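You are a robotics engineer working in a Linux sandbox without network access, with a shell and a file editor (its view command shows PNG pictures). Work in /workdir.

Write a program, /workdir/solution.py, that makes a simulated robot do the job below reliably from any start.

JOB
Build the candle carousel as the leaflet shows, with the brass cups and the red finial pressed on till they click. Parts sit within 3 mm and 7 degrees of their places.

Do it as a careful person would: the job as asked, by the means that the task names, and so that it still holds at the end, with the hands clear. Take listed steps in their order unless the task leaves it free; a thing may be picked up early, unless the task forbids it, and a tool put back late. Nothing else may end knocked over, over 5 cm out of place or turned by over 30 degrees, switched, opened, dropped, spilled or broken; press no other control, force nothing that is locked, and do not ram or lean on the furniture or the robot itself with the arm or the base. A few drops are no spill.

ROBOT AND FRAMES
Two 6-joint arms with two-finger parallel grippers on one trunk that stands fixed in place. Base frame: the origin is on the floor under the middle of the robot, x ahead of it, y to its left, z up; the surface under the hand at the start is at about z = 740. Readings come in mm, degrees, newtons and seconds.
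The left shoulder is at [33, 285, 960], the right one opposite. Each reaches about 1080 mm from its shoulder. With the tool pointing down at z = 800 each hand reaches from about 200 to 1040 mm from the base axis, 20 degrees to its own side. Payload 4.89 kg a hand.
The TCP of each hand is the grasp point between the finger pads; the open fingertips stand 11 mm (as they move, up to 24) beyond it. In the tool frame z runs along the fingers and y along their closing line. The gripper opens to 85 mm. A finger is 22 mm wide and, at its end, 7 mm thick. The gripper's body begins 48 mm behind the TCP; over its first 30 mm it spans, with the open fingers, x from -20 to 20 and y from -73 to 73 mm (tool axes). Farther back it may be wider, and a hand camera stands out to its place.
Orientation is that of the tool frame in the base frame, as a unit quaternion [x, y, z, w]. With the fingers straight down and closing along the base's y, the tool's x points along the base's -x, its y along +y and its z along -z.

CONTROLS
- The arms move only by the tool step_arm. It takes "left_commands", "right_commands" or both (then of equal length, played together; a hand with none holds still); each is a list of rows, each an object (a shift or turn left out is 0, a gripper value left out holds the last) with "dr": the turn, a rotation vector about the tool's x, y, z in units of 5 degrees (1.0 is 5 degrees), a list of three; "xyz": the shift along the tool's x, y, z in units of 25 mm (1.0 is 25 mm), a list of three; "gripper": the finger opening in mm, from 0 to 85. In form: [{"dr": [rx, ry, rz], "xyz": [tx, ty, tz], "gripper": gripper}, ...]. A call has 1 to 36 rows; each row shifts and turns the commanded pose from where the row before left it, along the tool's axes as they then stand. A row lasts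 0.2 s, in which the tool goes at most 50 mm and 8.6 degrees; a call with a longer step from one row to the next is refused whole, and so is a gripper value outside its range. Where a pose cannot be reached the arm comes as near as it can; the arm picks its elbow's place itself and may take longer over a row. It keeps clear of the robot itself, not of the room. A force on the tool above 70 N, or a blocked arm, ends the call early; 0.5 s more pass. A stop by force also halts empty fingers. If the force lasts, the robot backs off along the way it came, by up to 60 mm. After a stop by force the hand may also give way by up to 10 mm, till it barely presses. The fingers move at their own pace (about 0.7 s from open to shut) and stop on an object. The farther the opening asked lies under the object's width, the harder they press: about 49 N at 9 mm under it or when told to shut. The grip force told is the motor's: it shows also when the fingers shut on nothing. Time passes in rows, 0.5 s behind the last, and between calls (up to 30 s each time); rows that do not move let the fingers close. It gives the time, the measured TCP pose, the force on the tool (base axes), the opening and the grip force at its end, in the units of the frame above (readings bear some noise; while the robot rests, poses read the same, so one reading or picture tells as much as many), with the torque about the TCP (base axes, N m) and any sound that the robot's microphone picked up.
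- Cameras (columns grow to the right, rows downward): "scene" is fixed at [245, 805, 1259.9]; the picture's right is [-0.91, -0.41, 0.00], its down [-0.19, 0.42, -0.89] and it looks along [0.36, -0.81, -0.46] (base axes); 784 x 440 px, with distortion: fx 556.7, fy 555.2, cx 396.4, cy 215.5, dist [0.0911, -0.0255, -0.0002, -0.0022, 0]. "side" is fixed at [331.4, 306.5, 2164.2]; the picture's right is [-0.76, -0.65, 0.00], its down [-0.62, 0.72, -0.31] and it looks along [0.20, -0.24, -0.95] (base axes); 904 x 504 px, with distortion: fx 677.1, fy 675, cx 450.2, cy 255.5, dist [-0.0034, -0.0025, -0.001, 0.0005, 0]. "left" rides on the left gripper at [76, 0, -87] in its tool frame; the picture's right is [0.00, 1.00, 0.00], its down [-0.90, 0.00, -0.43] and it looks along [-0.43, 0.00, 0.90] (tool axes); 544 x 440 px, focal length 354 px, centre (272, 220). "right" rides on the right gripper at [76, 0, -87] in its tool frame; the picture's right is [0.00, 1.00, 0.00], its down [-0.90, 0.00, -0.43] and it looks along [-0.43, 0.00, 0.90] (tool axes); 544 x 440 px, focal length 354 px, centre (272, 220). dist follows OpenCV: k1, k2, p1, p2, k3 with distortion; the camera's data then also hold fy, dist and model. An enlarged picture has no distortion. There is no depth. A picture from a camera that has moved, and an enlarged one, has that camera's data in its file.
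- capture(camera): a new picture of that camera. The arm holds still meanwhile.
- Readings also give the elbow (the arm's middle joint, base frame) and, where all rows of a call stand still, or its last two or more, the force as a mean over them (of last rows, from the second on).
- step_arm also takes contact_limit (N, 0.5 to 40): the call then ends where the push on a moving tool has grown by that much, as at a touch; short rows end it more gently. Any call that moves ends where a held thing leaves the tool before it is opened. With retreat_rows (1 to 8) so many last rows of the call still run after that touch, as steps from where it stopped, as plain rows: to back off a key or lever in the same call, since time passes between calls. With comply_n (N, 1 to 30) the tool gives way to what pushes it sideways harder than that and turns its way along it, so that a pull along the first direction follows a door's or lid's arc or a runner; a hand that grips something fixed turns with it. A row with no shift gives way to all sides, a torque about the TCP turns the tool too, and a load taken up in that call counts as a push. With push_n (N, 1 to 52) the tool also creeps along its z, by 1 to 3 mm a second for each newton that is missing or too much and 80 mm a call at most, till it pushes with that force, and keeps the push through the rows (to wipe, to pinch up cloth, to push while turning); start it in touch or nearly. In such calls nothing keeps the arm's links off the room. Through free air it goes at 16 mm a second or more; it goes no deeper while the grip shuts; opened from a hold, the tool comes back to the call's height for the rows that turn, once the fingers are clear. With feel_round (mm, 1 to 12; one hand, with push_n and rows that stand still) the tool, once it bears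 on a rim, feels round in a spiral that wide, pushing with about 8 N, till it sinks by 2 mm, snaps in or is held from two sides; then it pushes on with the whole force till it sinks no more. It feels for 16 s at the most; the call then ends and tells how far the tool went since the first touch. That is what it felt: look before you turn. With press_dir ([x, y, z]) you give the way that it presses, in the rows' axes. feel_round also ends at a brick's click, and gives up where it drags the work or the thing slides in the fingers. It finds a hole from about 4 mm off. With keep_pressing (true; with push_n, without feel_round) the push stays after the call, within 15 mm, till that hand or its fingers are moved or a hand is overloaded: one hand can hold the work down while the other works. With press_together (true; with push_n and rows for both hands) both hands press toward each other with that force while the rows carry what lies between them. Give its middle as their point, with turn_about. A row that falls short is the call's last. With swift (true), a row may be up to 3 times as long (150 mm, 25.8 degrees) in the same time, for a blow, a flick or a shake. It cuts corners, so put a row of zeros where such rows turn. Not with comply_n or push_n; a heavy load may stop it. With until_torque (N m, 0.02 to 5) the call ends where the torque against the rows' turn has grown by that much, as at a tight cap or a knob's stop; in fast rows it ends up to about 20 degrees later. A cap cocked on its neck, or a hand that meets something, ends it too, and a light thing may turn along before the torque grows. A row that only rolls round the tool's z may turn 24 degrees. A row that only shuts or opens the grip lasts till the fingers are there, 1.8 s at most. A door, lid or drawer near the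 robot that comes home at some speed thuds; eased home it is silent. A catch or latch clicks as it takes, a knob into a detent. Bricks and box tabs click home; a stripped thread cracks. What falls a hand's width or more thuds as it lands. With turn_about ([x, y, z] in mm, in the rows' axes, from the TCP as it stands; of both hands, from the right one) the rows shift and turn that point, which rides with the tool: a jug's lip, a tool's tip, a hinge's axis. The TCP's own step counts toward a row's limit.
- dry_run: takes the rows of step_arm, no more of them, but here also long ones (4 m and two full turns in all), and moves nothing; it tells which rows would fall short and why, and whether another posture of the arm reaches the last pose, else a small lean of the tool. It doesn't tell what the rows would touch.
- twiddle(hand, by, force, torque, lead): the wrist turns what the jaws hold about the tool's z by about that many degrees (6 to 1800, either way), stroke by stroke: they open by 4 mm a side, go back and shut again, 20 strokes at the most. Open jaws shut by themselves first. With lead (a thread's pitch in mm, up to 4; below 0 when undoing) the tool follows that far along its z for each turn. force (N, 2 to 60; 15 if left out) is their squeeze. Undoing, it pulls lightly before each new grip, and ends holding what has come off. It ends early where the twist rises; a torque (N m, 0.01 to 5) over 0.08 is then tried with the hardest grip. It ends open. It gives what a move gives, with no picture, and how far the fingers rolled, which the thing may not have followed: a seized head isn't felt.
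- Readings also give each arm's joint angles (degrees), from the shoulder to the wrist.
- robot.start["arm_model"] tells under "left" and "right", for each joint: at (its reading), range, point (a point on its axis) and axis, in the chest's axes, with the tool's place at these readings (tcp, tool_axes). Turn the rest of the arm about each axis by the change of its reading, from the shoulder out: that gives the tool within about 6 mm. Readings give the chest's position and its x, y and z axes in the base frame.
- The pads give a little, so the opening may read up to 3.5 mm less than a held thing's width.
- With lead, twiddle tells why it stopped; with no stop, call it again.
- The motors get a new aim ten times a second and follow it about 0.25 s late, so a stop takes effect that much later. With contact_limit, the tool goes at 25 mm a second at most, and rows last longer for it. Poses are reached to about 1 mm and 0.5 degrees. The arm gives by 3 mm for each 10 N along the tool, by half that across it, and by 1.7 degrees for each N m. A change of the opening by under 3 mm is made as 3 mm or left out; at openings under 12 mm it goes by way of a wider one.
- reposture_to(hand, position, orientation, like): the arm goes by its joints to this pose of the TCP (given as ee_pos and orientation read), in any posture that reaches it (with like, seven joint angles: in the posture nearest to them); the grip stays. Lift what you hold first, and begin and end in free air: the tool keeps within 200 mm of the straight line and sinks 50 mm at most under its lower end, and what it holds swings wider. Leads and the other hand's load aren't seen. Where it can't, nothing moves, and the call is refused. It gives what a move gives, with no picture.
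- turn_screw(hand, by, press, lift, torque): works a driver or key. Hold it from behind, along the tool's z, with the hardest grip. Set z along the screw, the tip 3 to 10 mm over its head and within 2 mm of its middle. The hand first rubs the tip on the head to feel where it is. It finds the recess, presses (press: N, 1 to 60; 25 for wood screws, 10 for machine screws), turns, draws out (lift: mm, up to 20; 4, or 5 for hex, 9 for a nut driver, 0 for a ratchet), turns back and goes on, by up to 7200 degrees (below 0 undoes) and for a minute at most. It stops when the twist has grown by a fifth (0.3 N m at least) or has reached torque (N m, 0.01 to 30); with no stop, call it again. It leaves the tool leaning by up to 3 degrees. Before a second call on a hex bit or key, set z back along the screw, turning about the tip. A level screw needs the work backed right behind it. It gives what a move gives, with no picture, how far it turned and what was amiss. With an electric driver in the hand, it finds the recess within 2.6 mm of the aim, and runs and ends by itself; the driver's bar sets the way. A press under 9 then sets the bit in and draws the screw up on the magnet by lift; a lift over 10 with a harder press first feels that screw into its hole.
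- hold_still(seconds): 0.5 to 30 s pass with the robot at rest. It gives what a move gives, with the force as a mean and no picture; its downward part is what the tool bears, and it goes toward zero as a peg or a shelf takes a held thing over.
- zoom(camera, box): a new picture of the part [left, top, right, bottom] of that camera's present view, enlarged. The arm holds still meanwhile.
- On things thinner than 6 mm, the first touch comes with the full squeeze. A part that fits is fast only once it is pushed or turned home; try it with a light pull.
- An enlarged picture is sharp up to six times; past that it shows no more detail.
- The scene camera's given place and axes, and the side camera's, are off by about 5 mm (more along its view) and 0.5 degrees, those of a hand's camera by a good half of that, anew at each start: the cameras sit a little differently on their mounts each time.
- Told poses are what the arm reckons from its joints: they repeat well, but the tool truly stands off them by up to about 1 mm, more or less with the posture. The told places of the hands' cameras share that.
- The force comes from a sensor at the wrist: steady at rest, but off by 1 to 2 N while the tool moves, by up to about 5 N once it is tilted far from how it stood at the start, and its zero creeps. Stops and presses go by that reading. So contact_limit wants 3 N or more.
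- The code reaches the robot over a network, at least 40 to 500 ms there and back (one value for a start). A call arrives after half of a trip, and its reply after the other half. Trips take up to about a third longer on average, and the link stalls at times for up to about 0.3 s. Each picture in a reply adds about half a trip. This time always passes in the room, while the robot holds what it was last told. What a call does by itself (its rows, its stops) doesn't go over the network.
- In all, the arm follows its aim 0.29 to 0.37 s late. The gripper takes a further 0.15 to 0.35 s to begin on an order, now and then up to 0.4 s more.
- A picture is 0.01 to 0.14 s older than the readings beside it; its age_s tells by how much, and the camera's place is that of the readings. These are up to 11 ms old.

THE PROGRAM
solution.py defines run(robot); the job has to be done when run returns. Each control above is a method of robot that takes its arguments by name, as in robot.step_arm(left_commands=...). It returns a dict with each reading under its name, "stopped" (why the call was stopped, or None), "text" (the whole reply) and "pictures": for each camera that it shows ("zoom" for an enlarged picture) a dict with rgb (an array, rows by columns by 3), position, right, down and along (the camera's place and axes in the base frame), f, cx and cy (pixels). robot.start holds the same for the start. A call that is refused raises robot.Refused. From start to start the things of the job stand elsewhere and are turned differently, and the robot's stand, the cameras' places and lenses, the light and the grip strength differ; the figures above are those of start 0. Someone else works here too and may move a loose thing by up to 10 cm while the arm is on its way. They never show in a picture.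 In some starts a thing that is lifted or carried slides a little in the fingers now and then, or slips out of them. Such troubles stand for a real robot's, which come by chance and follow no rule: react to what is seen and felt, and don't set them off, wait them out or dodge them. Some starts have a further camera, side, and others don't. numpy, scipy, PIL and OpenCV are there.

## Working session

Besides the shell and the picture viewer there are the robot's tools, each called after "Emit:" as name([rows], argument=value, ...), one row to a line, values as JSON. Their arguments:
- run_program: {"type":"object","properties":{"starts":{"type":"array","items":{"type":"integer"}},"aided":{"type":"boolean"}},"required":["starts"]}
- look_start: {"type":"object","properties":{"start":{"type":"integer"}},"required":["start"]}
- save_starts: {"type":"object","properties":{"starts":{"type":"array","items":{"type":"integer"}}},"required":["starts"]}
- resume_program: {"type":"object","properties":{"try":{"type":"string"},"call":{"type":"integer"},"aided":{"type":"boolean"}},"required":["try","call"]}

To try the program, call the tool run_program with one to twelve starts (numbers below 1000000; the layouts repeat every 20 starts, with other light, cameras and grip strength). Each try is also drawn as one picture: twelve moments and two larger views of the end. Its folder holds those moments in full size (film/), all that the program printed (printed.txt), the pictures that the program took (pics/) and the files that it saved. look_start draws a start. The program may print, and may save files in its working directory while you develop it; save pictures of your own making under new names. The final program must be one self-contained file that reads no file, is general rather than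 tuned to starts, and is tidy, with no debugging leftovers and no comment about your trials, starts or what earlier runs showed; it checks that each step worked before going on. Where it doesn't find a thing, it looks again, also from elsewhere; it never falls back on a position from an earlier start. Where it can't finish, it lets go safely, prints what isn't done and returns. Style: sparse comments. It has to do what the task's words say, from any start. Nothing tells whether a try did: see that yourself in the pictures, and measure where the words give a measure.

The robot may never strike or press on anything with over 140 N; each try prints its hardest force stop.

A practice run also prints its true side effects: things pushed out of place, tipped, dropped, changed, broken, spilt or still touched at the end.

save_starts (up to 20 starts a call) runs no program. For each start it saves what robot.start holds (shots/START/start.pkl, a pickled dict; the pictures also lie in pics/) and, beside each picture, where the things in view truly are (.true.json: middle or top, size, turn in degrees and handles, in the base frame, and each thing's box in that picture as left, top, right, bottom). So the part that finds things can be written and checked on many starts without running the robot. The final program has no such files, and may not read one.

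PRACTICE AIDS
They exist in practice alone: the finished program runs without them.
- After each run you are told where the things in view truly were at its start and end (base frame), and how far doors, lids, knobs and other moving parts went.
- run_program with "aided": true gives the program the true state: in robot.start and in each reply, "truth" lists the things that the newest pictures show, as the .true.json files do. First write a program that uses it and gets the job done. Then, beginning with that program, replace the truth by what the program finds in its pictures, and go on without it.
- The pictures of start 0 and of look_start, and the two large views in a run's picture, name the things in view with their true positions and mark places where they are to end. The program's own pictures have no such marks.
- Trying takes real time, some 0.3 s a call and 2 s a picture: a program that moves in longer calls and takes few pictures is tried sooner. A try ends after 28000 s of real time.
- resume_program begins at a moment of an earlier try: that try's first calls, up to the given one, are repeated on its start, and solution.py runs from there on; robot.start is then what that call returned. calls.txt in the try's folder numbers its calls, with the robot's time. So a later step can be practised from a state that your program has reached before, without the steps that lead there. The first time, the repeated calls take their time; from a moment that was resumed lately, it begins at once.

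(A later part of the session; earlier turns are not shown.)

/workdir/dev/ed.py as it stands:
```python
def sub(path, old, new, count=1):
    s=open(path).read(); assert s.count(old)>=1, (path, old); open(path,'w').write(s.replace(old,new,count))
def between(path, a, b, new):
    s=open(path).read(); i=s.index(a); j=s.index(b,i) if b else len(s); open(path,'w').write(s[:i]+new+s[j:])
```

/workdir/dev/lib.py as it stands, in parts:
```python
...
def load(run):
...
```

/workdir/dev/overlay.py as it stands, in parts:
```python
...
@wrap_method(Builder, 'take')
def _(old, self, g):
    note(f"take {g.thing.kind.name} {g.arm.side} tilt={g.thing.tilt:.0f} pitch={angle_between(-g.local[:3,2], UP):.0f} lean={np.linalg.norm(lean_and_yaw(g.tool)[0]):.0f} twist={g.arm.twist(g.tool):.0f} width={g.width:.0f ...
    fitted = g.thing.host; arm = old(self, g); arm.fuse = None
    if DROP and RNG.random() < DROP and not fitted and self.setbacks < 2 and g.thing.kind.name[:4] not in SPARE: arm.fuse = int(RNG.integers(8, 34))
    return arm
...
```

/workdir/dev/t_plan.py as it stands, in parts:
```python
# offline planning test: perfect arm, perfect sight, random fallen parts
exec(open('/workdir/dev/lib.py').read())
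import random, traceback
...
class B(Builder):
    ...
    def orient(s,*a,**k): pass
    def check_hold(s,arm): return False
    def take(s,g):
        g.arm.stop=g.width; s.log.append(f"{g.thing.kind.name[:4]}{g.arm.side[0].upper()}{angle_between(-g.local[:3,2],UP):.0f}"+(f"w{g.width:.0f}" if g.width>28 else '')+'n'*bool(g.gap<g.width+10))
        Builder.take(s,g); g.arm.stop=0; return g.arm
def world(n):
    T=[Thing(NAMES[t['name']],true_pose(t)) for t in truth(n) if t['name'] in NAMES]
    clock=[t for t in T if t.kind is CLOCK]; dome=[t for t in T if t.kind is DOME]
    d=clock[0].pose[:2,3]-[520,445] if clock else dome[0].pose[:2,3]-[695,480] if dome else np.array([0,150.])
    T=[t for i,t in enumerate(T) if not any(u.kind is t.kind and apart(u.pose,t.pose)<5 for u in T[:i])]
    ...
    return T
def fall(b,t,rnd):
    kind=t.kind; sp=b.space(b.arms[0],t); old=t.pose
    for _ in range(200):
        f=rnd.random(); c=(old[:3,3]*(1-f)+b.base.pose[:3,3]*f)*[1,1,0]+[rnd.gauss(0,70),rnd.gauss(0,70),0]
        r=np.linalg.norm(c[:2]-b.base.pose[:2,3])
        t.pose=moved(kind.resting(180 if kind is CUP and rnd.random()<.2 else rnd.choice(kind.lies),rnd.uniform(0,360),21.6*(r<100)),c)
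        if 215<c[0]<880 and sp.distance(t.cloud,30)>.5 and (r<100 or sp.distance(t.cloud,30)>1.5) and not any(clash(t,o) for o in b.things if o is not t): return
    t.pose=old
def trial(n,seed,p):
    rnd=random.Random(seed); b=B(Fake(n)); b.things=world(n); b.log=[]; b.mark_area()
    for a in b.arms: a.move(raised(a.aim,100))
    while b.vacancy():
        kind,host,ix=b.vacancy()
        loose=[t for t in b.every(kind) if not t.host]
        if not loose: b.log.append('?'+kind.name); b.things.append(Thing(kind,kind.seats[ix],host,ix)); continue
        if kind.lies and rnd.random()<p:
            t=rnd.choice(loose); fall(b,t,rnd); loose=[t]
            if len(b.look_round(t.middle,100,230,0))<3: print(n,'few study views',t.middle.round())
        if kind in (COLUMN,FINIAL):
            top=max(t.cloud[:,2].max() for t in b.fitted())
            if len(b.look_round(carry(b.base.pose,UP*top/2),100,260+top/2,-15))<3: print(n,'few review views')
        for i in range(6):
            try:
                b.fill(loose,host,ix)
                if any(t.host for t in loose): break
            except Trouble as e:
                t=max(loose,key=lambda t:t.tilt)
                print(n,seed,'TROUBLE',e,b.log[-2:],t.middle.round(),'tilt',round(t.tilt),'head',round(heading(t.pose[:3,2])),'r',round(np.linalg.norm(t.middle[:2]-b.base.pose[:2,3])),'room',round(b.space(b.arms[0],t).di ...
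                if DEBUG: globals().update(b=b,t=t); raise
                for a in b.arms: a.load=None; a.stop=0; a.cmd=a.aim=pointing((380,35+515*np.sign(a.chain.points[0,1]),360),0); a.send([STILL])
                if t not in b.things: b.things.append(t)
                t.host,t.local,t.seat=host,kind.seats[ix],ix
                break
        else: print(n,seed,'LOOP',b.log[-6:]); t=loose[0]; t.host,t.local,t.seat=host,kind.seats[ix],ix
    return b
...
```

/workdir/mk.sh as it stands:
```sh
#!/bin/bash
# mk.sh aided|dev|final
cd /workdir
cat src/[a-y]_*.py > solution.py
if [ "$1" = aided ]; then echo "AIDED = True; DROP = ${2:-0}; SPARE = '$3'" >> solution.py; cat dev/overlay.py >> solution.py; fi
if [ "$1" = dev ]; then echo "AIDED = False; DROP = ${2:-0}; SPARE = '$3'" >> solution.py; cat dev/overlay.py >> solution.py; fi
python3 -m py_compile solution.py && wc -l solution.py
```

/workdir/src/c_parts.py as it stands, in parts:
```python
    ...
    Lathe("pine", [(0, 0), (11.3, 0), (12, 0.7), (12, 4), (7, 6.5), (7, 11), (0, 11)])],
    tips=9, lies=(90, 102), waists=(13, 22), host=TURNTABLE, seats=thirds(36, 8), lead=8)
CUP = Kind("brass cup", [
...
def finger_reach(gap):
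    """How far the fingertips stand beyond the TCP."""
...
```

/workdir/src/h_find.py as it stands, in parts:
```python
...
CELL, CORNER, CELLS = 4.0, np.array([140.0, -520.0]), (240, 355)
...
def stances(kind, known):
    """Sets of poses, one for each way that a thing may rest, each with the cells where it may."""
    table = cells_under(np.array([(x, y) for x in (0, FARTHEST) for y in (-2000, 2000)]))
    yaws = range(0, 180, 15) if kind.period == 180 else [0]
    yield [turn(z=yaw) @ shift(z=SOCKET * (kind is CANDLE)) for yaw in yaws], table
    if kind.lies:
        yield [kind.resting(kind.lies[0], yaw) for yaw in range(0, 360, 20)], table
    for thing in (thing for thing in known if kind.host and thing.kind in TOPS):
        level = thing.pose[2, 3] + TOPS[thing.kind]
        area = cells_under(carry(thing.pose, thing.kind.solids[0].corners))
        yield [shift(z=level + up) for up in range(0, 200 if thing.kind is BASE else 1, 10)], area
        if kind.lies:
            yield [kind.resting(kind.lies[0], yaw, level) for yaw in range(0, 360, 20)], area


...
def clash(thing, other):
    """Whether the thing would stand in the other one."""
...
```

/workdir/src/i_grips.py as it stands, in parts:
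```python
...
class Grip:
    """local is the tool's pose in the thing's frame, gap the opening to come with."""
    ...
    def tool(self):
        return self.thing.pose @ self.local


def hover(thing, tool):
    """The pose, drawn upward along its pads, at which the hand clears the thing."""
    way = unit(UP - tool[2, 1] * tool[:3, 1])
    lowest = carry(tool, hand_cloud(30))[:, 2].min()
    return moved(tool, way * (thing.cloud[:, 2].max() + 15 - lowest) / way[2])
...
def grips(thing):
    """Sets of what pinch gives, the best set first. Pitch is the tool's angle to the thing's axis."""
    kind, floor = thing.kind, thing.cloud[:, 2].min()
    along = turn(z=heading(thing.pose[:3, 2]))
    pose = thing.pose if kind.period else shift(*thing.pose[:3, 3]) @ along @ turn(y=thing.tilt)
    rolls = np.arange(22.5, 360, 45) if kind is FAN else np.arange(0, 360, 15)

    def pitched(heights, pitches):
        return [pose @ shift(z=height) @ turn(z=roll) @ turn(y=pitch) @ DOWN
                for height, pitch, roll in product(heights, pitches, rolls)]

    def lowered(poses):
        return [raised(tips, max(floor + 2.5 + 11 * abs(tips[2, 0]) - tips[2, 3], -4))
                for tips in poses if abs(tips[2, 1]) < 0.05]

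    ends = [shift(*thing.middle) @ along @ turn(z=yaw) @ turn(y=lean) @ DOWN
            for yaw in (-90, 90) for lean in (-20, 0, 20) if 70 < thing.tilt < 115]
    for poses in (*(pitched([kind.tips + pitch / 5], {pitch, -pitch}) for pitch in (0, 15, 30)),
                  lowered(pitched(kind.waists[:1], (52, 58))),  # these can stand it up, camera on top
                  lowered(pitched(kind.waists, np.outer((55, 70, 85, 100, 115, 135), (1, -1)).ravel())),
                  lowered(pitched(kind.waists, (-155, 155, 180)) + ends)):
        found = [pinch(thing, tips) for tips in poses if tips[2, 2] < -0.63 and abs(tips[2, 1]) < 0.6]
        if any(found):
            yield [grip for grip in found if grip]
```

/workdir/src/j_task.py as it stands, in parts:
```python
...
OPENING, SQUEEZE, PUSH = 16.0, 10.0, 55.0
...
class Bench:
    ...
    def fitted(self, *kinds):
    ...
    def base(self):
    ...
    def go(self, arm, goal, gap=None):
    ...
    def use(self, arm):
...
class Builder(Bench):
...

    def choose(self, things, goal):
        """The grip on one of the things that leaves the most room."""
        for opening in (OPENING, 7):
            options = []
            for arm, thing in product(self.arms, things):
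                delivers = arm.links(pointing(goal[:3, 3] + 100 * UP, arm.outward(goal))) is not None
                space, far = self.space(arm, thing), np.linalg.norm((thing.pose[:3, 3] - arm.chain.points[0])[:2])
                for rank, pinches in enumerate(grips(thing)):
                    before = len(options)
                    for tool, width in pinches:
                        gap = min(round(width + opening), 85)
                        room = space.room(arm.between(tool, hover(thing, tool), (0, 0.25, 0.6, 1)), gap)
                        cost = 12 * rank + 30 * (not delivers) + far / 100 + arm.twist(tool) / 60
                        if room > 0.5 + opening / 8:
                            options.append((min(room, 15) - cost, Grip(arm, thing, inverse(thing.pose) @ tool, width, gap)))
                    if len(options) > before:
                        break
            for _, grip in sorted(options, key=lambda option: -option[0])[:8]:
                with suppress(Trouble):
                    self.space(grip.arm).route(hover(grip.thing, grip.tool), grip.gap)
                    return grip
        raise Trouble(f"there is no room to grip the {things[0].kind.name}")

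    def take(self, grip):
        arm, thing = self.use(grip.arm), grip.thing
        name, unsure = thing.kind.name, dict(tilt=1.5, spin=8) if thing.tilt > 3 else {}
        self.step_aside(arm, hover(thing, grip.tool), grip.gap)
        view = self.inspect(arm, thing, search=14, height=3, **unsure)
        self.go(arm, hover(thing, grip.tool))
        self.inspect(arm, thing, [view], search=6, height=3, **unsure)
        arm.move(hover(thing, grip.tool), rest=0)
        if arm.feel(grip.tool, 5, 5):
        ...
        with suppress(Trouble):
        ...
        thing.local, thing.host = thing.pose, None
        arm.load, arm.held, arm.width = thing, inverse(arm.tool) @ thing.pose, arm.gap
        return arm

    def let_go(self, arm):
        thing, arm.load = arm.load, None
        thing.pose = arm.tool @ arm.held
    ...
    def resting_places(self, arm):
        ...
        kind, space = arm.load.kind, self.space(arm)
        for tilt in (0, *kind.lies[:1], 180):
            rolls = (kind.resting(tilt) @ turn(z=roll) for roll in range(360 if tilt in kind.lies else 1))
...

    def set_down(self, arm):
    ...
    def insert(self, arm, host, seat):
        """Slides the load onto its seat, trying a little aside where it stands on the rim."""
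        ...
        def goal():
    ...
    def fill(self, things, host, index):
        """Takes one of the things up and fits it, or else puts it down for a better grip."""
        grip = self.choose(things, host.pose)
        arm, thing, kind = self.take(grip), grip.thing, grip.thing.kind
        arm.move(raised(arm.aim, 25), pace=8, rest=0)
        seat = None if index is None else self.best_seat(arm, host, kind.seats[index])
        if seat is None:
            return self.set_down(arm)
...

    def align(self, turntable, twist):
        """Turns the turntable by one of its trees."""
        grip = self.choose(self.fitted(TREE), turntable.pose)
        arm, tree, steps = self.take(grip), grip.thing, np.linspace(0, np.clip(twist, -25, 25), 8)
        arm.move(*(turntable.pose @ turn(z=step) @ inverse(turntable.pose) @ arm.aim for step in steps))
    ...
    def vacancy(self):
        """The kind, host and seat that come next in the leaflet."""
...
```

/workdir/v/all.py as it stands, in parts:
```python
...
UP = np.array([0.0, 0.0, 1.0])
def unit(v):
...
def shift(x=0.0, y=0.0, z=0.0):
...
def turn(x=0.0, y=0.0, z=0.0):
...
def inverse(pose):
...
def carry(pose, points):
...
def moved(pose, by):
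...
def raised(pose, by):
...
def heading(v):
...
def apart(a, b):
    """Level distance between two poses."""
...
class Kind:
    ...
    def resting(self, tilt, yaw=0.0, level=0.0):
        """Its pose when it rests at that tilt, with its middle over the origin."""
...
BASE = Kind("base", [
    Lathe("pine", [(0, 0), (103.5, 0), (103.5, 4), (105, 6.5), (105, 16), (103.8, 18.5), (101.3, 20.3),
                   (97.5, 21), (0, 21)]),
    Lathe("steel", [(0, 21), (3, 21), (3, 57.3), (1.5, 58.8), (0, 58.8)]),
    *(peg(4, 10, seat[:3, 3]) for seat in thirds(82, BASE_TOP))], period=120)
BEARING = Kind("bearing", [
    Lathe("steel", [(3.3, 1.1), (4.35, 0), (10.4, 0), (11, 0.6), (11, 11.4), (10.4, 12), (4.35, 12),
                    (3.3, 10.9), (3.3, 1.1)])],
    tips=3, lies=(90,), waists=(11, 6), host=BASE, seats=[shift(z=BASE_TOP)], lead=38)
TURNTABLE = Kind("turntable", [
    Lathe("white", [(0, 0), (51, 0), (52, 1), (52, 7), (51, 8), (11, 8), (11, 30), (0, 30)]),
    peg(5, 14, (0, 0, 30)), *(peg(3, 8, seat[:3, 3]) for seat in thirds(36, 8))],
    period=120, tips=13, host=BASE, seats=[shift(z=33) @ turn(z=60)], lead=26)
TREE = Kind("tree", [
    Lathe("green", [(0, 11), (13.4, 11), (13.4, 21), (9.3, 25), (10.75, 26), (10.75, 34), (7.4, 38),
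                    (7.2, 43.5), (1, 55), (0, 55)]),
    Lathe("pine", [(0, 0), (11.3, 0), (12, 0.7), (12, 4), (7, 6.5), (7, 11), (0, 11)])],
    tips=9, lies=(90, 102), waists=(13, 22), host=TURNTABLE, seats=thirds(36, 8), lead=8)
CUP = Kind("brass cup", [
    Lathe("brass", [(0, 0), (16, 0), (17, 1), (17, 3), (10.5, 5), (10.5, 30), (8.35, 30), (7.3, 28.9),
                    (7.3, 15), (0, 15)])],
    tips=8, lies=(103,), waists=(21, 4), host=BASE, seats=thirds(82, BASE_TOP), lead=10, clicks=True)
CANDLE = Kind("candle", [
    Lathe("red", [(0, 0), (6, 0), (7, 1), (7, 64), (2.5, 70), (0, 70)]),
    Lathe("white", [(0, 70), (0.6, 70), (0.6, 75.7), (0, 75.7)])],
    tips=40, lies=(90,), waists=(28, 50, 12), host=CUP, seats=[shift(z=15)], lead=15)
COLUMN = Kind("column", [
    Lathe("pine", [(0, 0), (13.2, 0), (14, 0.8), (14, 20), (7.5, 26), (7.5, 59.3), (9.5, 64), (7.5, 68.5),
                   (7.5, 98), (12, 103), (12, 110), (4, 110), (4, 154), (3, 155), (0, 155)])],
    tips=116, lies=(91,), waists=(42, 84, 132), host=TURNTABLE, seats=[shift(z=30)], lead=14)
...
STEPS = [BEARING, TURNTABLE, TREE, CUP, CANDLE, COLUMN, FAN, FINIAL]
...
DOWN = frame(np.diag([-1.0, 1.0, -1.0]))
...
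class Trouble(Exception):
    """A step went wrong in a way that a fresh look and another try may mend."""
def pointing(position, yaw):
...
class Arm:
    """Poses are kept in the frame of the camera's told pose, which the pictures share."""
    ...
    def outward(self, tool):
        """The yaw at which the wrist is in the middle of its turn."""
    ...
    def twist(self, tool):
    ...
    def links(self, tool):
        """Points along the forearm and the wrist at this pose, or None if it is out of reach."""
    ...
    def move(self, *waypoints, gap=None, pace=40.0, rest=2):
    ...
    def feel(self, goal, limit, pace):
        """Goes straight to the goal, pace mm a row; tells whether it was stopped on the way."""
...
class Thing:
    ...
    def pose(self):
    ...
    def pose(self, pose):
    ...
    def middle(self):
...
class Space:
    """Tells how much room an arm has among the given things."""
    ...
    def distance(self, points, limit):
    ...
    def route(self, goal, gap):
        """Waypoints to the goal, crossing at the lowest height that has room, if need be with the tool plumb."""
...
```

View /workdir/v/a.png

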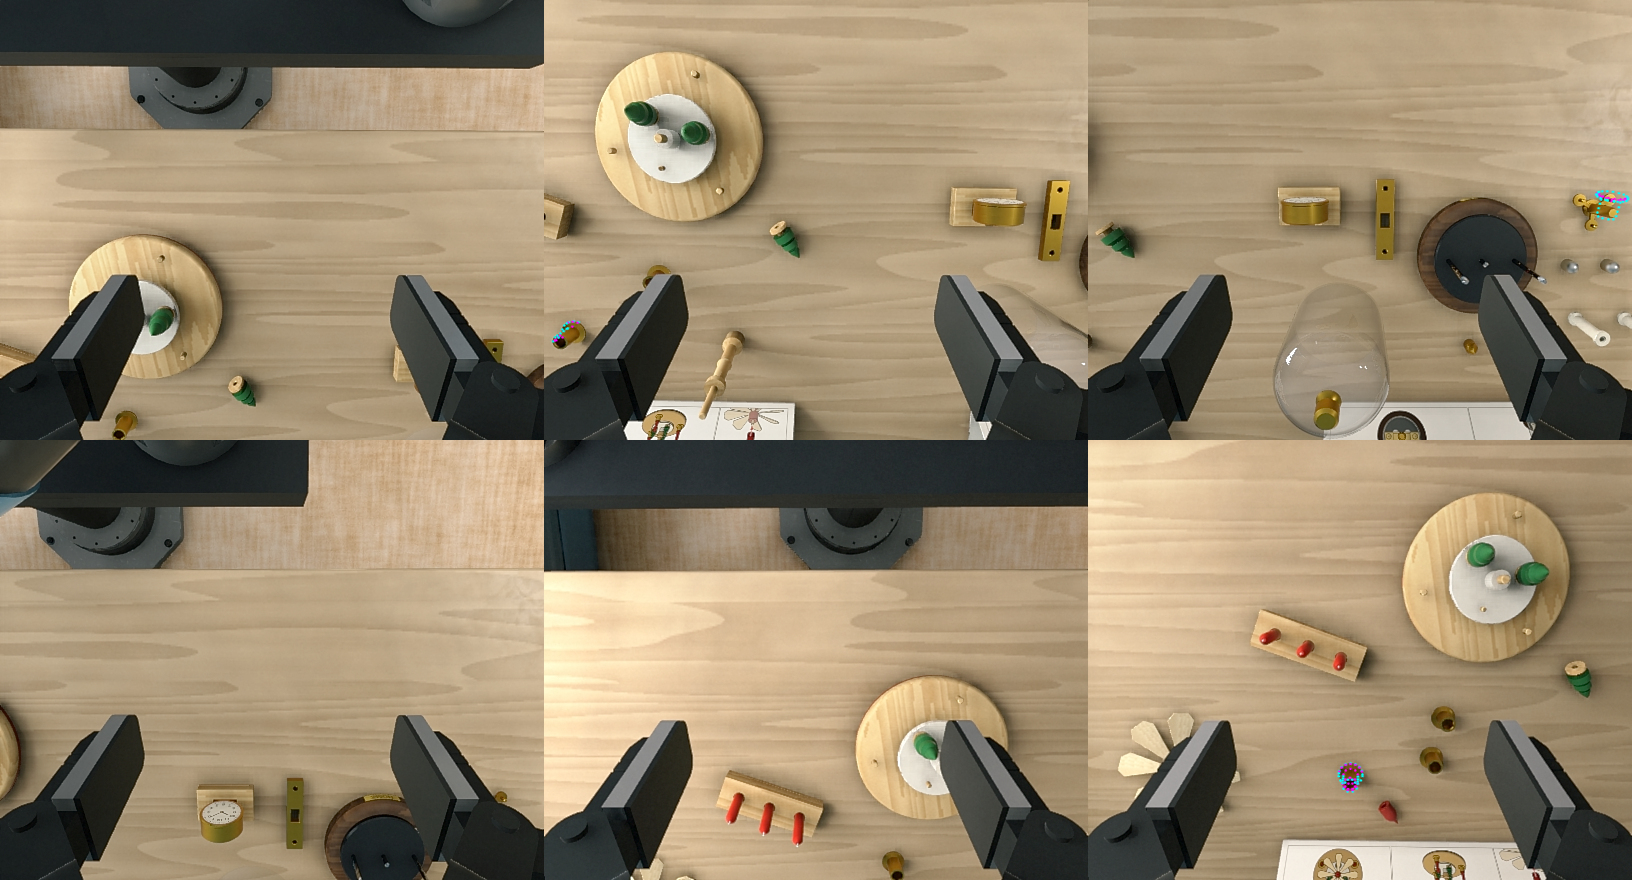

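```bash
cd /workdir; cp -r src v/src_012; cat > /tmp/e.py <<'E'
import sys; sys.path.insert(0,'/workdir/dev')
from ed import *
J='/workdir/src/j_task.py'; H='/workdir/src/h_find.py'
sub(H,'''    yaws = range(0, 180, 15) if kind.period == 180 else [0]
''','''    for base in (thing for thing in known if kind.host and thing.kind is BASE):
        offsets = CORNER + CELL * np.indices(CELLS).T - base.pose[:2, 3]
        table *= 1 - np.minimum(np.sum(offsets ** 2, 2) / 1200 ** 2, 0.6)
    yaws = range(0, 180, 15) if kind.period == 180 else [0]
''')
sub(H,'each with the cells where it may."""','each with how likely it is in each cell."""')
between(J,'    def choose(self','    def take(self','''    def choose(self, things, goal=None, without=()):
        """The grip on one of the things that leaves the most room; None if there is none."""
        for opening in (OPENING, 7):
            options = []
            for arm, thing in product(self.arms, things):
                delivers = goal is None or arm.links(pointing(goal[:3, 3] + 100 * UP, arm.outward(goal))) is not None
                space = self.space(arm, thing, *without)
                far = np.linalg.norm((thing.pose[:3, 3] - arm.chain.points[0])[:2])
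                for rank, pinches in enumerate(grips(thing)):
                    before = len(options)
                    for tool, width in pinches:
                        grip = Grip(arm, thing, inverse(thing.pose) @ tool, width, min(round(width + opening), 85))
                        room = space.room(grip.approach, grip.gap)
                        cost = 12 * rank + 30 * (not delivers) + far / 100 + arm.twist(tool) / 60
                        if room > 0.5 + opening / 8:
                            options.append((min(room, 15) - cost, grip))
                    if len(options) > before:
                        break
            for _, grip in sorted(options, key=lambda option: -option[0])[:8]:
                with suppress(Trouble):
                    self.space(grip.arm, *without).route(grip.approach[-1], grip.gap)
                    return grip
        return None

    def obstacles(self, thing, spared):
        """Parts that bar a grip on the thing and come away without force, undoing as few steps as possible."""
        near = [other for other in self.things if other.kind.host and other not in (thing, *spared)
                and not (other.host and other.kind.clicks) and apart(other.pose, thing.pose) < 250]
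        stages = {other: STEPS.index(other.kind) if other.host else len(STEPS) for other in near}
        for stage in sorted(set(stages.values()), reverse=True):
            away = sorted((other for other in near if stages[other] >= stage), key=stages.get, reverse=True)
            grip = self.choose([thing], without=away)
            if grip:
                return [other for other in away if Space(grip.arm, [other]).room(grip.approach, grip.gap) < 3] or away
        return []

    def set_aside(self, thing, spared=()):
        """Puts a part on a free spot, after what stands on it or bars the way to it."""
        while riders := [other for other in self.things if other.host is thing]:
            self.set_aside(max(riders, key=lambda rider: rider.middle[2]), spared)
        while not (grip := self.choose([thing])):
            obstacles = self.obstacles(thing, spared)
            if not obstacles or len(spared) > 3:
                self.rake(thing)
            self.set_aside(obstacles[0], (thing, *spared))
        self.set_down(self.take(grip))

    def rake(self, thing):
        """Draws a part away from what it lies against, with the fingertips on its top."""
        raise Trouble(f"there is no room to grip the {thing.kind.name}")

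''')
sub(J,'''        arm.load, arm.held, arm.width = thing, inverse(arm.tool) @ thing.pose, arm.gap
        return arm
''','''        arm.load, arm.held, arm.width = thing, inverse(arm.tool) @ thing.pose, arm.gap
        if lift:
            arm.move(raised(arm.aim, lift), pace=8, rest=0)
        return arm
''')
sub(J,'def take(self, grip):','def take(self, grip, lift=25):')
sub(J,'''        grip = self.choose(things, host.pose)
        arm, thing, kind = self.take(grip), grip.thing, grip.thing.kind
        arm.move(raised(arm.aim, 25), pace=8, rest=0)
''','''        grip = self.choose(things, host.pose)
        if grip is None:
            return self.set_aside(things[0])
        arm, thing, kind = self.take(grip), grip.thing, grip.thing.kind
''')
sub(J,'''        grip = self.choose(self.fitted(TREE), turntable.pose)
        arm, tree, steps = self.take(grip), grip.thing,''','''        grip = self.choose(self.fitted(TREE))
        if grip is None:
            raise Trouble("there is no room to turn the turntable")
        arm, tree, steps = self.take(grip, lift=0), grip.thing,''')
sub(J,'''        for tilt in (0, *kind.lies[:1], 180):''','''        for tilt in (0, *sorted(kind.lies, key=lambda tilt: abs(tilt - arm.load.tilt))[:1], 180):''')
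sub('/workdir/src/i_grips.py','''        return self.thing.pose @ self.local

''','''        return self.thing.pose @ self.local

    @property
    def approach(self):
        return self.arm.between(self.tool, hover(self.thing, self.tool), (0, 0.25, 0.6, 1))

''')
O='/workdir/dev/overlay.py'
sub(O,'def _(old, self, g):','def _(old, self, g, **k):'); sub(O,'arm = old(self, g); arm.fuse = None','g.arm.fuse = None; arm = old(self, g, **k)')
P='/workdir/dev/t_plan.py'
sub(P,'def take(s,g):','def take(s,g,**k):'); sub(P,'Builder.take(s,g)','Builder.take(s,g,**k)')
between(P,'def fall(','def trial','''def fall(b,t,rnd):
    kind=t.kind; sp=b.space(b.arms[0],t); old=t.pose
    for _ in range(400):
        f=rnd.random(); c=(old[:3,3]*(1-f)+b.base.pose[:3,3]*f)*[1,1,0]+[rnd.gauss(0,60),rnd.gauss(0,60),0]
        r=np.linalg.norm(c[:2]-b.base.pose[:2,3]); level=21.9*(r<100)+20*(r<45 and bool(b.fitted(TURNTABLE)))
        u=rnd.random(); tilt=180 if kind is CUP and u<.2 else 0 if (u>.7 and kind not in (CANDLE,COLUMN)) or not kind.lies or (kind is BEARING and u>.2) else rnd.choice(kind.lies)
        t.pose=moved(kind.resting(tilt,rnd.uniform(0,360),level),c)
        def free(): p=t.cloud; return sp.distance(p[p[:,2]>level+1.5],30)>1.6 and not any(clash(t,o) for o in b.things if o is not t)
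        if 215<c[0]<880 and free():
            a=heading(t.pose[:3,2])+rnd.choice((90,-90)) if tilt%180 else rnd.uniform(0,360); d=turn(z=a)[:3,0]
            for i in range(int(rnd.uniform(0,200 if tilt%180 else 80))):
                last=t.pose; t.pose=moved(last,d); r=np.linalg.norm(t.middle[:2]-b.base.pose[:2,3])
                if not free(): t.pose=moved(last,d*0.8); break
                if not 200<t.middle[0]<930 or (level and r>(100 if level<30 else 45)): break
            return
    t.pose=old
''')
sub(P,"if kind.lies and rnd.random()<p:","if rnd.random()<p:")
sub(P,"                if any(t.host for t in loose): break","                if any(t.host for t in loose) or b.vacancy()!=(kind,host,ix): break")
sub(P,"if rnd.random()<p:","if rnd.random()<p and len(b.log)<45:")
E
python3 /tmp/e.py; cd dev; export OMP_NUM_THREADS=1; (timeout 3000 python3 t_plan.py "range(0,20,2)" 0.6 0 > ../v/p0.txt 2>&1 &) ; timeout 3000 python3 t_plan.py "range(1,20,2)" 0.6 0 > ../v/p1.txt 2>&1; sleep 5; cat ../v/p0.txt ../v/p1.txt
```

```text
Still running in the background as job /tmp/bash_jobs.1000/8eac3f65c532 (pid 4506).
```

```bash
cd /workdir; sleep 60; cat v/p0.txt v/p1.txt | cut -c1-260
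```

```text
0 68s 24 treeR58 brasL115w34 brasL58 candR58 candR55 candR58 coluR85 coluL58 finiL55 finiL58
2 2 LOOP ['finiR100', 'finiR135', 'finiR135', 'finiR135', 'finiR135', 'finiR135']
2 62s 22 candR55n candR58 coluR55 finiR100 finiR135 finiR135 finiR135 finiR135 finiR135
4 4 TROUBLE there is no room to grip the finial ['coluL0', 'fan R0'] [555.  72.  11.] tilt 88 head 178 r 126 room 1 fill
4 74s 20 bearR58 treeL90w55 treeL58 brasR58 candR58 coluR100 coluL58
6 6 TROUBLE there is no room to grip the finial ['coluL0', 'fan R0'] [814. 151.  11.] tilt 88 head 56 r 274 room 1 fill
6 68s 21 treeL58 brasL100 brasL58 candR115 candL58 candR58 coluL55
8 8 TROUBLE there is no room to grip the candle ['brasL0', 'candR0'] [ 573. -194.    7.] tilt 90 head 179 r 115 room 2 fill
8 8 LOOP ['finiL135', 'finiL135', 'finiL135', 'finiL135', 'finiL135', 'finiL135']
8 97s 24 treeL85 treeL58 brasL135w34 brasL58 brasR55 candR58 finiL135 finiL135 finiL135 finiL135 finiL135 finiL135
10 10 LOOP ['finiL135', 'finiL135', 'finiL135', 'finiL135', 'finiL135', 'finiL135']
10 136s 37 treeL58 brasL58 brasL115w34n brasL58 candL58 treeL100 treeL58 candR85 candL58 candL52 finiL135 finiL135 finiL135 finiL135 finiL135 finiL135
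12 12 LOOP ['finiL135', 'finiR70', 'finiL100', 'finiR70', 'finiL100', 'finiR70']
12 89s 27 treeR85 treeL58 brasL135w34 brasL58 candR58 candR70 candR58 coluL58 finiL135 finiR70 finiL100 finiR70 finiL100 finiR70
14 14 TROUBLE there is no room to grip the tree ['bearL0', 'turnL0'] [559. 197.  13.] tilt 90 head 58 r 132 room 2 fill
14 14 TROUBLE there is no room to grip the tree ['turnL0', 'treeL0'] [678. 496.  12.] tilt 102 head -37 r 434 room 1 fill
14 83s 22 bearL15 brasR135w34 brasL58 candR58 candR135 candL58 candL135 candL58 finiL135 finiL58
16 16 LOOP ['finiL70', 'finiL70', 'finiL70', 'finiL70', 'finiL70', 'finiL70']
16 86s 27 treeL100 treeL58 treeL135 treeL58 candR90w76n candL58 candL58 candR55 finiL70 finiL70 finiL70 finiL70 finiL70 finiL70
1 73s 22 treeL100 treeL58 treeL100 treeL58 candR58 coluL100 coluL58 finiL58
3 67s 21 bearR58 treeL30 candR100 candL58 candR135 candR58 finiL58
5 61s 17 candL100n candL58 finiL58
7 76s 25 bearR58 treeR52 brasR102w34 brasL58 brasL58 candR55 candR58 candL58 coluL58 finiL100 finiL58
9 76s 21 brasL70 brasL58 candR135 candL58 candL55n candR58 finiL58
11 85s 26 treeL58 treeL58 brasR135w34 brasR58 brasL100 brasL58 candL115 candL58 candL52 candL52 finiL85 finiL58
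13 81s 27 bearR30 treeL58 treeL100 treeL58 brasL115w34 brasL58 candR135 candL58 candR58 coluL70 coluL58 finiL85 finiL58
15 15 LOOP ['finiL135', 'finiL135', 'finiL135', 'finiL135', 'finiL135', 'finiL135']
15 78s 27 treeL58 treeL55 brasL100w34 brasL58 candR58 candR135 candL58 coluL58 finiL135 finiL135 finiL135 finiL135 finiL135 finiL135
17 81s 22 finiL85 treeL90w55 treeL58 brasL58 brasR100 brasR58 candR70 candR58
19 93s 24 treeL58 treeL115 treeL58 brasL135w34 brasL58 candL58 candR55 candR58 coluL58 finiR30
```

```bash
cd /workdir; cat > /tmp/e.py <<'E'
import sys; sys.path.insert(0,'/workdir/dev')
from ed import *
J='/workdir/src/j_task.py'; I='/workdir/src/i_grips.py'
sub(J,'''(0, *sorted(kind.lies, key=lambda tilt: abs(tilt - arm.load.tilt))[:1], 180):''','''(0, *kind.lies[:1], 180):''')
sub('/workdir/src/c_parts.py','lies=(90, 102)','lies=(102, 90)')
between(I,'    for poses in (*(pitched','        found = [pinch','''    sides = lowered(pitched(kind.waists, np.outer((55, 70, 85, 100, 115, 135), (1, -1)).ravel()))
    others = lowered(pitched(kind.waists, (-155, 155, 180)) + ends)
    for poses in (*(pitched([kind.tips + pitch / 5], {pitch, -pitch}) for pitch in (0, 15, 30)),
                  lowered(pitched(kind.waists[:1], (52, 58))),  # these can stand it up, camera on top
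                  sides, others,
                  [moved(tips, unit(tips[:3, 0] * [1, 1, 0]) * aside)
                   for tips in pitched([kind.tips], [0]) + sides + others for aside in (-6, 6)]):
''')
between(J,'    def rake(self','    def take(self','''    def nudge(self, thing):
        """Pushes a part away from what it lies against, with the fingers shut."""
        cloud, options = thing.cloud, []
        for arm, yaw in product(self.arms, range(0, 360, 15)):
            space, ahead = self.space(arm, thing), shift(*thing.middle[:2], cloud[:, 2].min()) @ turn(z=yaw)
            x, y, _ = carry(inverse(ahead), cloud).T
            free = [space.distance(cloud[cloud[:, 2] > ahead[2, 3] + 3] + way * ahead[:3, 0], 25) for way in (0, 10, 25, 40)]
            for aside, twist, lean in product((0, -5, 5) if min(free) > free[0] - 0.5 else (), (0, 180), (0, -25, 25)):
                start = (ahead @ shift(x[np.abs(y - aside) < 11].min() - 17, aside, 3 + abs(lean) / 5)
                         @ turn(y=lean) @ turn(z=twist) @ DOWN @ shift(z=-finger_reach(0)))
                way = [hover(thing, start), start, moved(start, 22 * ahead[:3, 0]), moved(start, 45 * ahead[:3, 0])]
                room = space.room(way, 0)
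                if room > 1.2:
                    options.append((min(room, 6) + free[-1] / 2 - abs(aside) / 2 - arm.twist(start) / 60, arm, way))
        if options:
            _, arm, (above, start, _, end) = max(options, key=lambda option: option[0])
            self.go(self.use(arm), above, 0)
            if not arm.feel(start, 4, 3):
                arm.feel(end, 4, 2)
            arm.move(hover(thing, arm.aim), pace=10)

''')
sub(J,'''                self.rake(thing)
''','''                self.nudge(thing)
                raise Trouble(f"there was no room to grip the {thing.kind.name}")
''')
P='/workdir/dev/t_plan.py'
sub(P,"    def check_hold(s,arm): return False\n","""    def check_hold(s,arm): return False
    def nudge(s,t):
        s.pushed=None; f=Arm.feel; way=[]
        Arm.feel=lambda a,g,*k:(way.append(g),f(a,g,*k))[1]
        try: Builder.nudge(s,t)
        finally: Arm.feel=f
        if way: t.pose=moved(t.pose,(way[1]-way[0])[:3,3]*0.8); s.log.append('PUSH'); s.pushed=True
""")
sub(P,"                t=max(loose","                if getattr(b,'pushed',None): b.pushed=None; continue\n                t=max(loose")
E
python3 /tmp/e.py; cd dev; export OMP_NUM_THREADS=1; (timeout 3000 python3 t_plan.py "[2,4,6,8,10,12,14]" 0.6 0 > ../v/p0.txt 2>&1 &) ; timeout 3000 python3 t_plan.py "range(1,15,2)" 0.8 100 > ../v/p1.txt 2>&1; sleep 5; cat ../v/p0.txt ../v/p1.txt
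```

```text
2 85s 19 candR55 candR58 coluR55 finiR100 finiR58
4 76s 22 bearR58 treeL101w56 treeL58 brasR58 candR58 coluR100 coluL58 finiL55
6 86s 25 brasL15 treeL58 brasL100 brasL58 candR115 candL58 candR58 coluL55 PUSH finiL100 finiL58
8 74s 24 treeL70 treeL58 brasL135w34 brasL58 brasR55 candR90w76n candL58 candR58 finiL135 finiL58
10 101s 24 treeL85 treeL58 brasL58 brasL115w34n brasL58 candL90w76n candL58 PUSH coluR58 finiL15
12 75s 24 treeR100 treeL58 brasL135w34 brasL58 candR58 candR70 candR58 coluL58 finiL135 finiR58
18 240s 34 treeR58 candR70 candL58 coluL58 treeR85 treeR58 finiL30
1 107s 23 bearR58 treeL58 treeL100 treeL58 candR135 candL58 candR58 candR52 finiL58
3 70s 21 treeL90w55 treeL58 brasR55 brasL30 candR58 coluL58 finiL58
5 68s 25 treeL58 treeR100 treeR58 brasL115 brasL58 brasR58 candR58 candR58 candR85 candL58 finiL58
7 106s 29 treeL90w55 treeL58 PUSH treeR115 treeL58 brasR135w34 brasL58 brasR103w33 brasL58 candR115 candL58 candR58 candL58 coluL58 finiR30
9 86s 25 treeL55n treeL115 treeL58 brasL135w34 brasL58 brasL58 candR55n candR135 candL58 coluL58 finiL58
11 66s 19 candL100 candL58 candL55 finiL85 finiL58
13 66s 25 bearL15 treeL115 treeL58 treeL15 brasL58 brasL102w34 brasL58 brasL115w34 brasL58 candR58 finiL58
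```

```bash
cd /workdir; tail -3 v/p0.txt | tr -d '\000' | cut -c1-250; pgrep -f t_plan; ./mk.sh aided 0.35 bear
```

```text
12 75s 24 treeR100 treeL58 brasL135w34 brasL58 candR58 candR70 candR58 coluL58 finiL135 finiR58
14 86s 28 bearL15 treeL55n treeL90w55 treeL58 brasR135w34 brasL58 candR58 candR135 candL58 candL135 candL58 finiL135 finiL58
18 240s 34 treeR58 candR70 candL58 coluL58 treeR85 treeR58 finiL30
1946 solution.py
```

Emit:
run_program(starts=[113,114,115,116], aided=true)

```text
start 113: the program ran to its end; ended at 1660 s after 585 calls; force stops 0; side effects: none; picture: runs/013_start113/film.png
truly, at the start (base frame, mm): carousel base middle [645.0, 20.0, 769.0], turned -90.0 degrees; steel bearing middle [797.0, -38.0, 746.0], turned 43.0 degrees; white turntable middle [446.0, 280.0, 762.0], turned -2.0 degrees; wooden fir tree middle [716.0, 197.0, 767.0], turned -153.0 degrees; wooden fir tree middle [706.0, 386.0, 767.0], turned 13.0 degrees; wooden fir tree middle [767.0, 359.0, 767.0], turned -169.0 degrees; turned column middle [677.0, 266.0, 817.0], turned 96.0 degrees; fan wheel middle [744.0, -232.0, 757.0], turned -82.0 degrees; small red candle middle [405.0, -53.0, 781.0], turned 126.0 degrees; small red candle middle [431.0, -89.0, 781.0], turned 126.0 degrees; small red candle middle [458.0, -126.0, 781.0], turned 126.0 degrees; red finial middle [839.0, 235.0, 751.0], turned 135.0 degrees; brass candle cup middle [633.0, 338.0, 755.0], turned 67.0 degrees; brass candle cup middle [449.0, 41.0, 755.0], turned 83.0 degrees; brass candle cup middle [820.0, 91.0, 755.0], turned -118.0 degrees; clock head middle [570.0, 495.0, 783.0], turned -90.0 degrees
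truly, at the end (base frame, mm): carousel base middle [644.0, 21.0, 769.0], turned -90.0 degrees; white turntable middle [645.0, 21.0, 795.0], turned 30.0 degrees; wooden fir tree middle [609.0, 21.0, 808.0], turned -168.0 degrees; wooden fir tree middle [662.0, 52.0, 808.0], turned 45.0 degrees; wooden fir tree middle [662.0, -10.0, 808.0], turned 148.0 degrees; turned column middle [644.0, 21.0, 880.0], turned 68.0 degrees; fan wheel middle [644.0, 20.0, 930.0], turned -74.0 degrees; small red candle middle [604.0, -50.0, 811.0], turned 127.0 degrees; small red candle middle [603.0, 91.0, 811.0], turned 170.0 degrees; small red candle middle [726.0, 20.0, 811.0], turned 170.0 degrees; red finial middle [644.0, 21.0, 965.0], turned -50.0 degrees; brass candle cup middle [603.0, 91.0, 776.0], turned 34.0 degrees; brass candle cup middle [726.0, 21.0, 776.0], turned 98.0 degrees; brass candle cup middle [603.0, -51.0, 776.0], turned 165.0 degrees; clock head middle [570.0, 495.0, 783.0], turned -90.0 degrees; slotted block middle [570.0, 495.0, 748.0], turned 90.0 degrees
#364 TESTDROP fan wheel from [ 744. -232.  277.]; #463 TESTDROP finial from [657.  35. 314.]; #502 TESTDROP finial from [521. 240.  27.]; VERDICT 14 [1.4 0.  1. ]

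start 114: the program ran to its end; ended at 2358 s after 732 calls; force stops 0; side effects: none; picture: runs/013_start114/film.png
truly, at the start (base frame, mm): carousel base middle [595.0, 70.0, 769.0], turned -90.0 degrees; steel bearing middle [807.0, 369.0, 746.0], turned 32.0 degrees; white turntable middle [404.0, 312.0, 762.0], turned -178.0 degrees; wooden fir tree middle [600.0, 317.0, 767.0], turned -158.0 degrees; wooden fir tree middle [540.0, 246.0, 767.0], turned -71.0 degrees; wooden fir tree middle [649.0, 324.0, 767.0], turned -86.0 degrees; turned column middle [729.0, 303.0, 817.0], turned 107.0 degrees; fan wheel middle [655.0, -229.0, 757.0], turned -87.0 degrees; small red candle middle [505.0, -136.0, 781.0], turned 90.0 degrees; small red candle middle [505.0, -181.0, 781.0], turned 90.0 degrees; small red candle middle [504.0, -226.0, 781.0], turned 90.0 degrees; red finial middle [674.0, 248.0, 751.0], turned 45.0 degrees; brass candle cup middle [761.0, 4.0, 755.0], turned -176.0 degrees; brass candle cup middle [409.0, -9.0, 755.0], turned 50.0 degrees; brass candle cup middle [776.0, 104.0, 755.0], turned 164.0 degrees; candle block middle [505.0, -181.0, 751.0], turned 90.0 degrees
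truly, at the end (base frame, mm): carousel base middle [593.0, 71.0, 769.0], turned -91.0 degrees; white turntable middle [593.0, 71.0, 795.0], turned 149.0 degrees; wooden fir tree middle [557.0, 71.0, 808.0], turned 168.0 degrees; wooden fir tree middle [612.0, 102.0, 808.0], turned -45.0 degrees; wooden fir tree middle [611.0, 40.0, 808.0], turned -131.0 degrees; turned column middle [593.0, 71.0, 880.0], turned 77.0 degrees; fan wheel middle [592.0, 71.0, 930.0], turned -74.0 degrees; small red candle middle [553.0, 142.0, 811.0], turned 105.0 degrees; small red candle middle [551.0, 0.0, 811.0], turned -92.0 degrees; small red candle middle [675.0, 70.0, 811.0], turned 115.0 degrees; red finial middle [593.0, 71.0, 965.0], turned 29.0 degrees; brass candle cup middle [551.0, 0.0, 776.0], turned 171.0 degrees; brass candle cup middle [675.0, 70.0, 776.0], turned 47.0 degrees; brass candle cup middle [553.0, 142.0, 776.0], turned 128.0 degrees; clock head middle [520.0, 545.0, 783.0], turned -90.0 degrees; slotted block middle [520.0, 545.0, 748.0], turned 90.0 degrees
#180 TESTDROP brass cup from [457.   6. 123.]; #294 TESTDROP brass cup from [611.  21. 123.]; #356 TESTDROP candle from [628. -15. 111.]; #573 TESTDROP finial from [419. 290.  24.]; #616 TESTDROP finial from [442. 290.  26.]; #649 finial is not where it was; VERDICT 14 [1. 0. 2.]

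start 115: the program ran to its end; ended at 2377 s after 790 calls; force stops 0; side effects: none; picture: runs/013_start115/film.png
truly, at the start (base frame, mm): carousel base middle [657.0, 74.0, 769.0], turned -87.0 degrees; steel bearing middle [499.0, 130.0, 746.0], turned 28.0 degrees; white turntable middle [532.0, 271.0, 762.0], turned 0.0 degrees; wooden fir tree middle [624.0, 364.0, 767.0], turned 82.0 degrees; wooden fir tree middle [625.0, 423.0, 767.0], turned -168.0 degrees; wooden fir tree middle [707.0, 231.0, 767.0], turned -138.0 degrees; turned column middle [793.0, 232.0, 817.0], turned 105.0 degrees; fan wheel middle [733.0, -178.0, 757.0], turned 101.0 degrees; small red candle middle [466.0, -56.0, 781.0], turned 85.0 degrees; small red candle middle [463.0, -101.0, 781.0], turned 85.0 degrees; small red candle middle [459.0, -146.0, 781.0], turned 85.0 degrees; red finial middle [690.0, 335.0, 751.0], turned -44.0 degrees; brass candle cup middle [778.0, 294.0, 755.0], turned 161.0 degrees; brass candle cup middle [816.0, 68.0, 755.0], turned 109.0 degrees; brass candle cup middle [827.0, -5.0, 755.0], turned 137.0 degrees; candle block middle [463.0, -101.0, 751.0], turned 85.0 degrees
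truly, at the end (base frame, mm): carousel base middle [657.0, 74.0, 769.0], turned -88.0 degrees; white turntable middle [657.0, 74.0, 795.0], turned 32.0 degrees; wooden fir tree middle [622.0, 72.0, 808.0], turned 111.0 degrees; wooden fir tree middle [674.0, 106.0, 808.0], turned 177.0 degrees; wooden fir tree middle [677.0, 43.0, 808.0], turned -116.0 degrees; turned column middle [657.0, 74.0, 880.0], turned 92.0 degrees; fan wheel middle [657.0, 73.0, 930.0], turned -163.0 degrees; small red candle middle [613.0, 143.0, 811.0], turned 103.0 degrees; small red candle middle [619.0, 1.0, 811.0], turned 105.0 degrees; small red candle middle [739.0, 77.0, 811.0], turned 52.0 degrees; red finial middle [657.0, 74.0, 965.0], turned -7.0 degrees; brass candle cup middle [619.0, 1.0, 776.0], turned -122.0 degrees; brass candle cup middle [739.0, 77.0, 776.0], turned 111.0 degrees; brass candle cup middle [613.0, 143.0, 776.0], turned 127.0 degrees; clock head middle [570.0, 545.0, 783.0], turned -90.0 degrees; slotted block middle [570.0, 545.0, 748.0], turned 90.0 degrees
#113 TESTDROP tree from [659. 302. 142.]; #161 TESTDROP tree from [690. 171. 142.]; #361 brass cup is not where it was; #431 TESTDROP candle from [727.  56. 135.]; #504 TESTDROP candle from [555.  31. 110.]; #620 fan wheel is not where it was; #662 TESTDROP fan wheel from [695.  75. 277.]; VERDICT 14 [1.2 0.  0. ]

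start 116: the program ran to its end; ended at 1716 s after 640 calls; force stops 0; side effects: none; picture: runs/013_start116/film.png
truly, at the start (base frame, mm): carousel base middle [595.0, 70.0, 769.0], turned -90.0 degrees; steel bearing middle [744.0, 90.0, 746.0], turned 84.0 degrees; white turntable middle [446.0, 300.0, 762.0], turned -92.0 degrees; wooden fir tree middle [714.0, 383.0, 767.0], turned -162.0 degrees; wooden fir tree middle [437.0, 208.0, 767.0], turned 59.0 degrees; wooden fir tree middle [603.0, 365.0, 767.0], turned -94.0 degrees; turned column middle [698.0, 296.0, 817.0], turned 75.0 degrees; fan wheel middle [666.0, -287.0, 757.0], turned 61.0 degrees; small red candle middle [492.0, -145.0, 781.0], turned 98.0 degrees; small red candle middle [498.0, -190.0, 781.0], turned 98.0 degrees; small red candle middle [504.0, -234.0, 781.0], turned 98.0 degrees; red finial middle [603.0, 254.0, 751.0], turned 85.0 degrees; brass candle cup middle [399.0, 120.0, 755.0], turned 145.0 degrees; brass candle cup middle [412.0, 12.0, 755.0], turned -54.0 degrees; brass candle cup middle [407.0, -77.0, 755.0], turned 157.0 degrees; candle block middle [498.0, -190.0, 751.0], turned 98.0 degrees
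truly, at the end (base frame, mm): carousel base middle [644.0, 13.0, 769.0], turned -91.0 degrees; white turntable middle [644.0, 13.0, 795.0], turned -90.0 degrees; wooden fir tree middle [662.0, -19.0, 808.0], turned 153.0 degrees; wooden fir tree middle [662.0, 44.0, 808.0], turned 118.0 degrees; wooden fir tree middle [608.0, 13.0, 808.0], turned -125.0 degrees; turned column middle [644.0, 13.0, 880.0], turned 59.0 degrees; fan wheel middle [644.0, 13.0, 930.0], turned 105.0 degrees; small red candle middle [602.0, -57.0, 811.0], turned 97.0 degrees; small red candle middle [726.0, 11.0, 811.0], turned 68.0 degrees; small red candle middle [604.0, 85.0, 811.0], turned 128.0 degrees; red finial middle [644.0, 13.0, 965.0], turned -14.0 degrees; brass candle cup middle [726.0, 11.0, 776.0], turned 143.0 degrees; brass candle cup middle [601.0, -57.0, 776.0], turned -20.0 degrees; brass candle cup middle [605.0, 85.0, 776.0], turned 119.0 degrees; clock head middle [520.0, 545.0, 783.0], turned -90.0 degrees; slotted block middle [520.0, 545.0, 748.0], turned 90.0 degrees
#38 views of base don't agree; #198 TESTDROP tree from [716. 383. 189.]; #289 TESTDROP brass cup from [480.  -2. 123.]; #336 TESTDROP brass cup from [480.  26. 123.]; VERDICT 14 [1. 0. 1.]
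```

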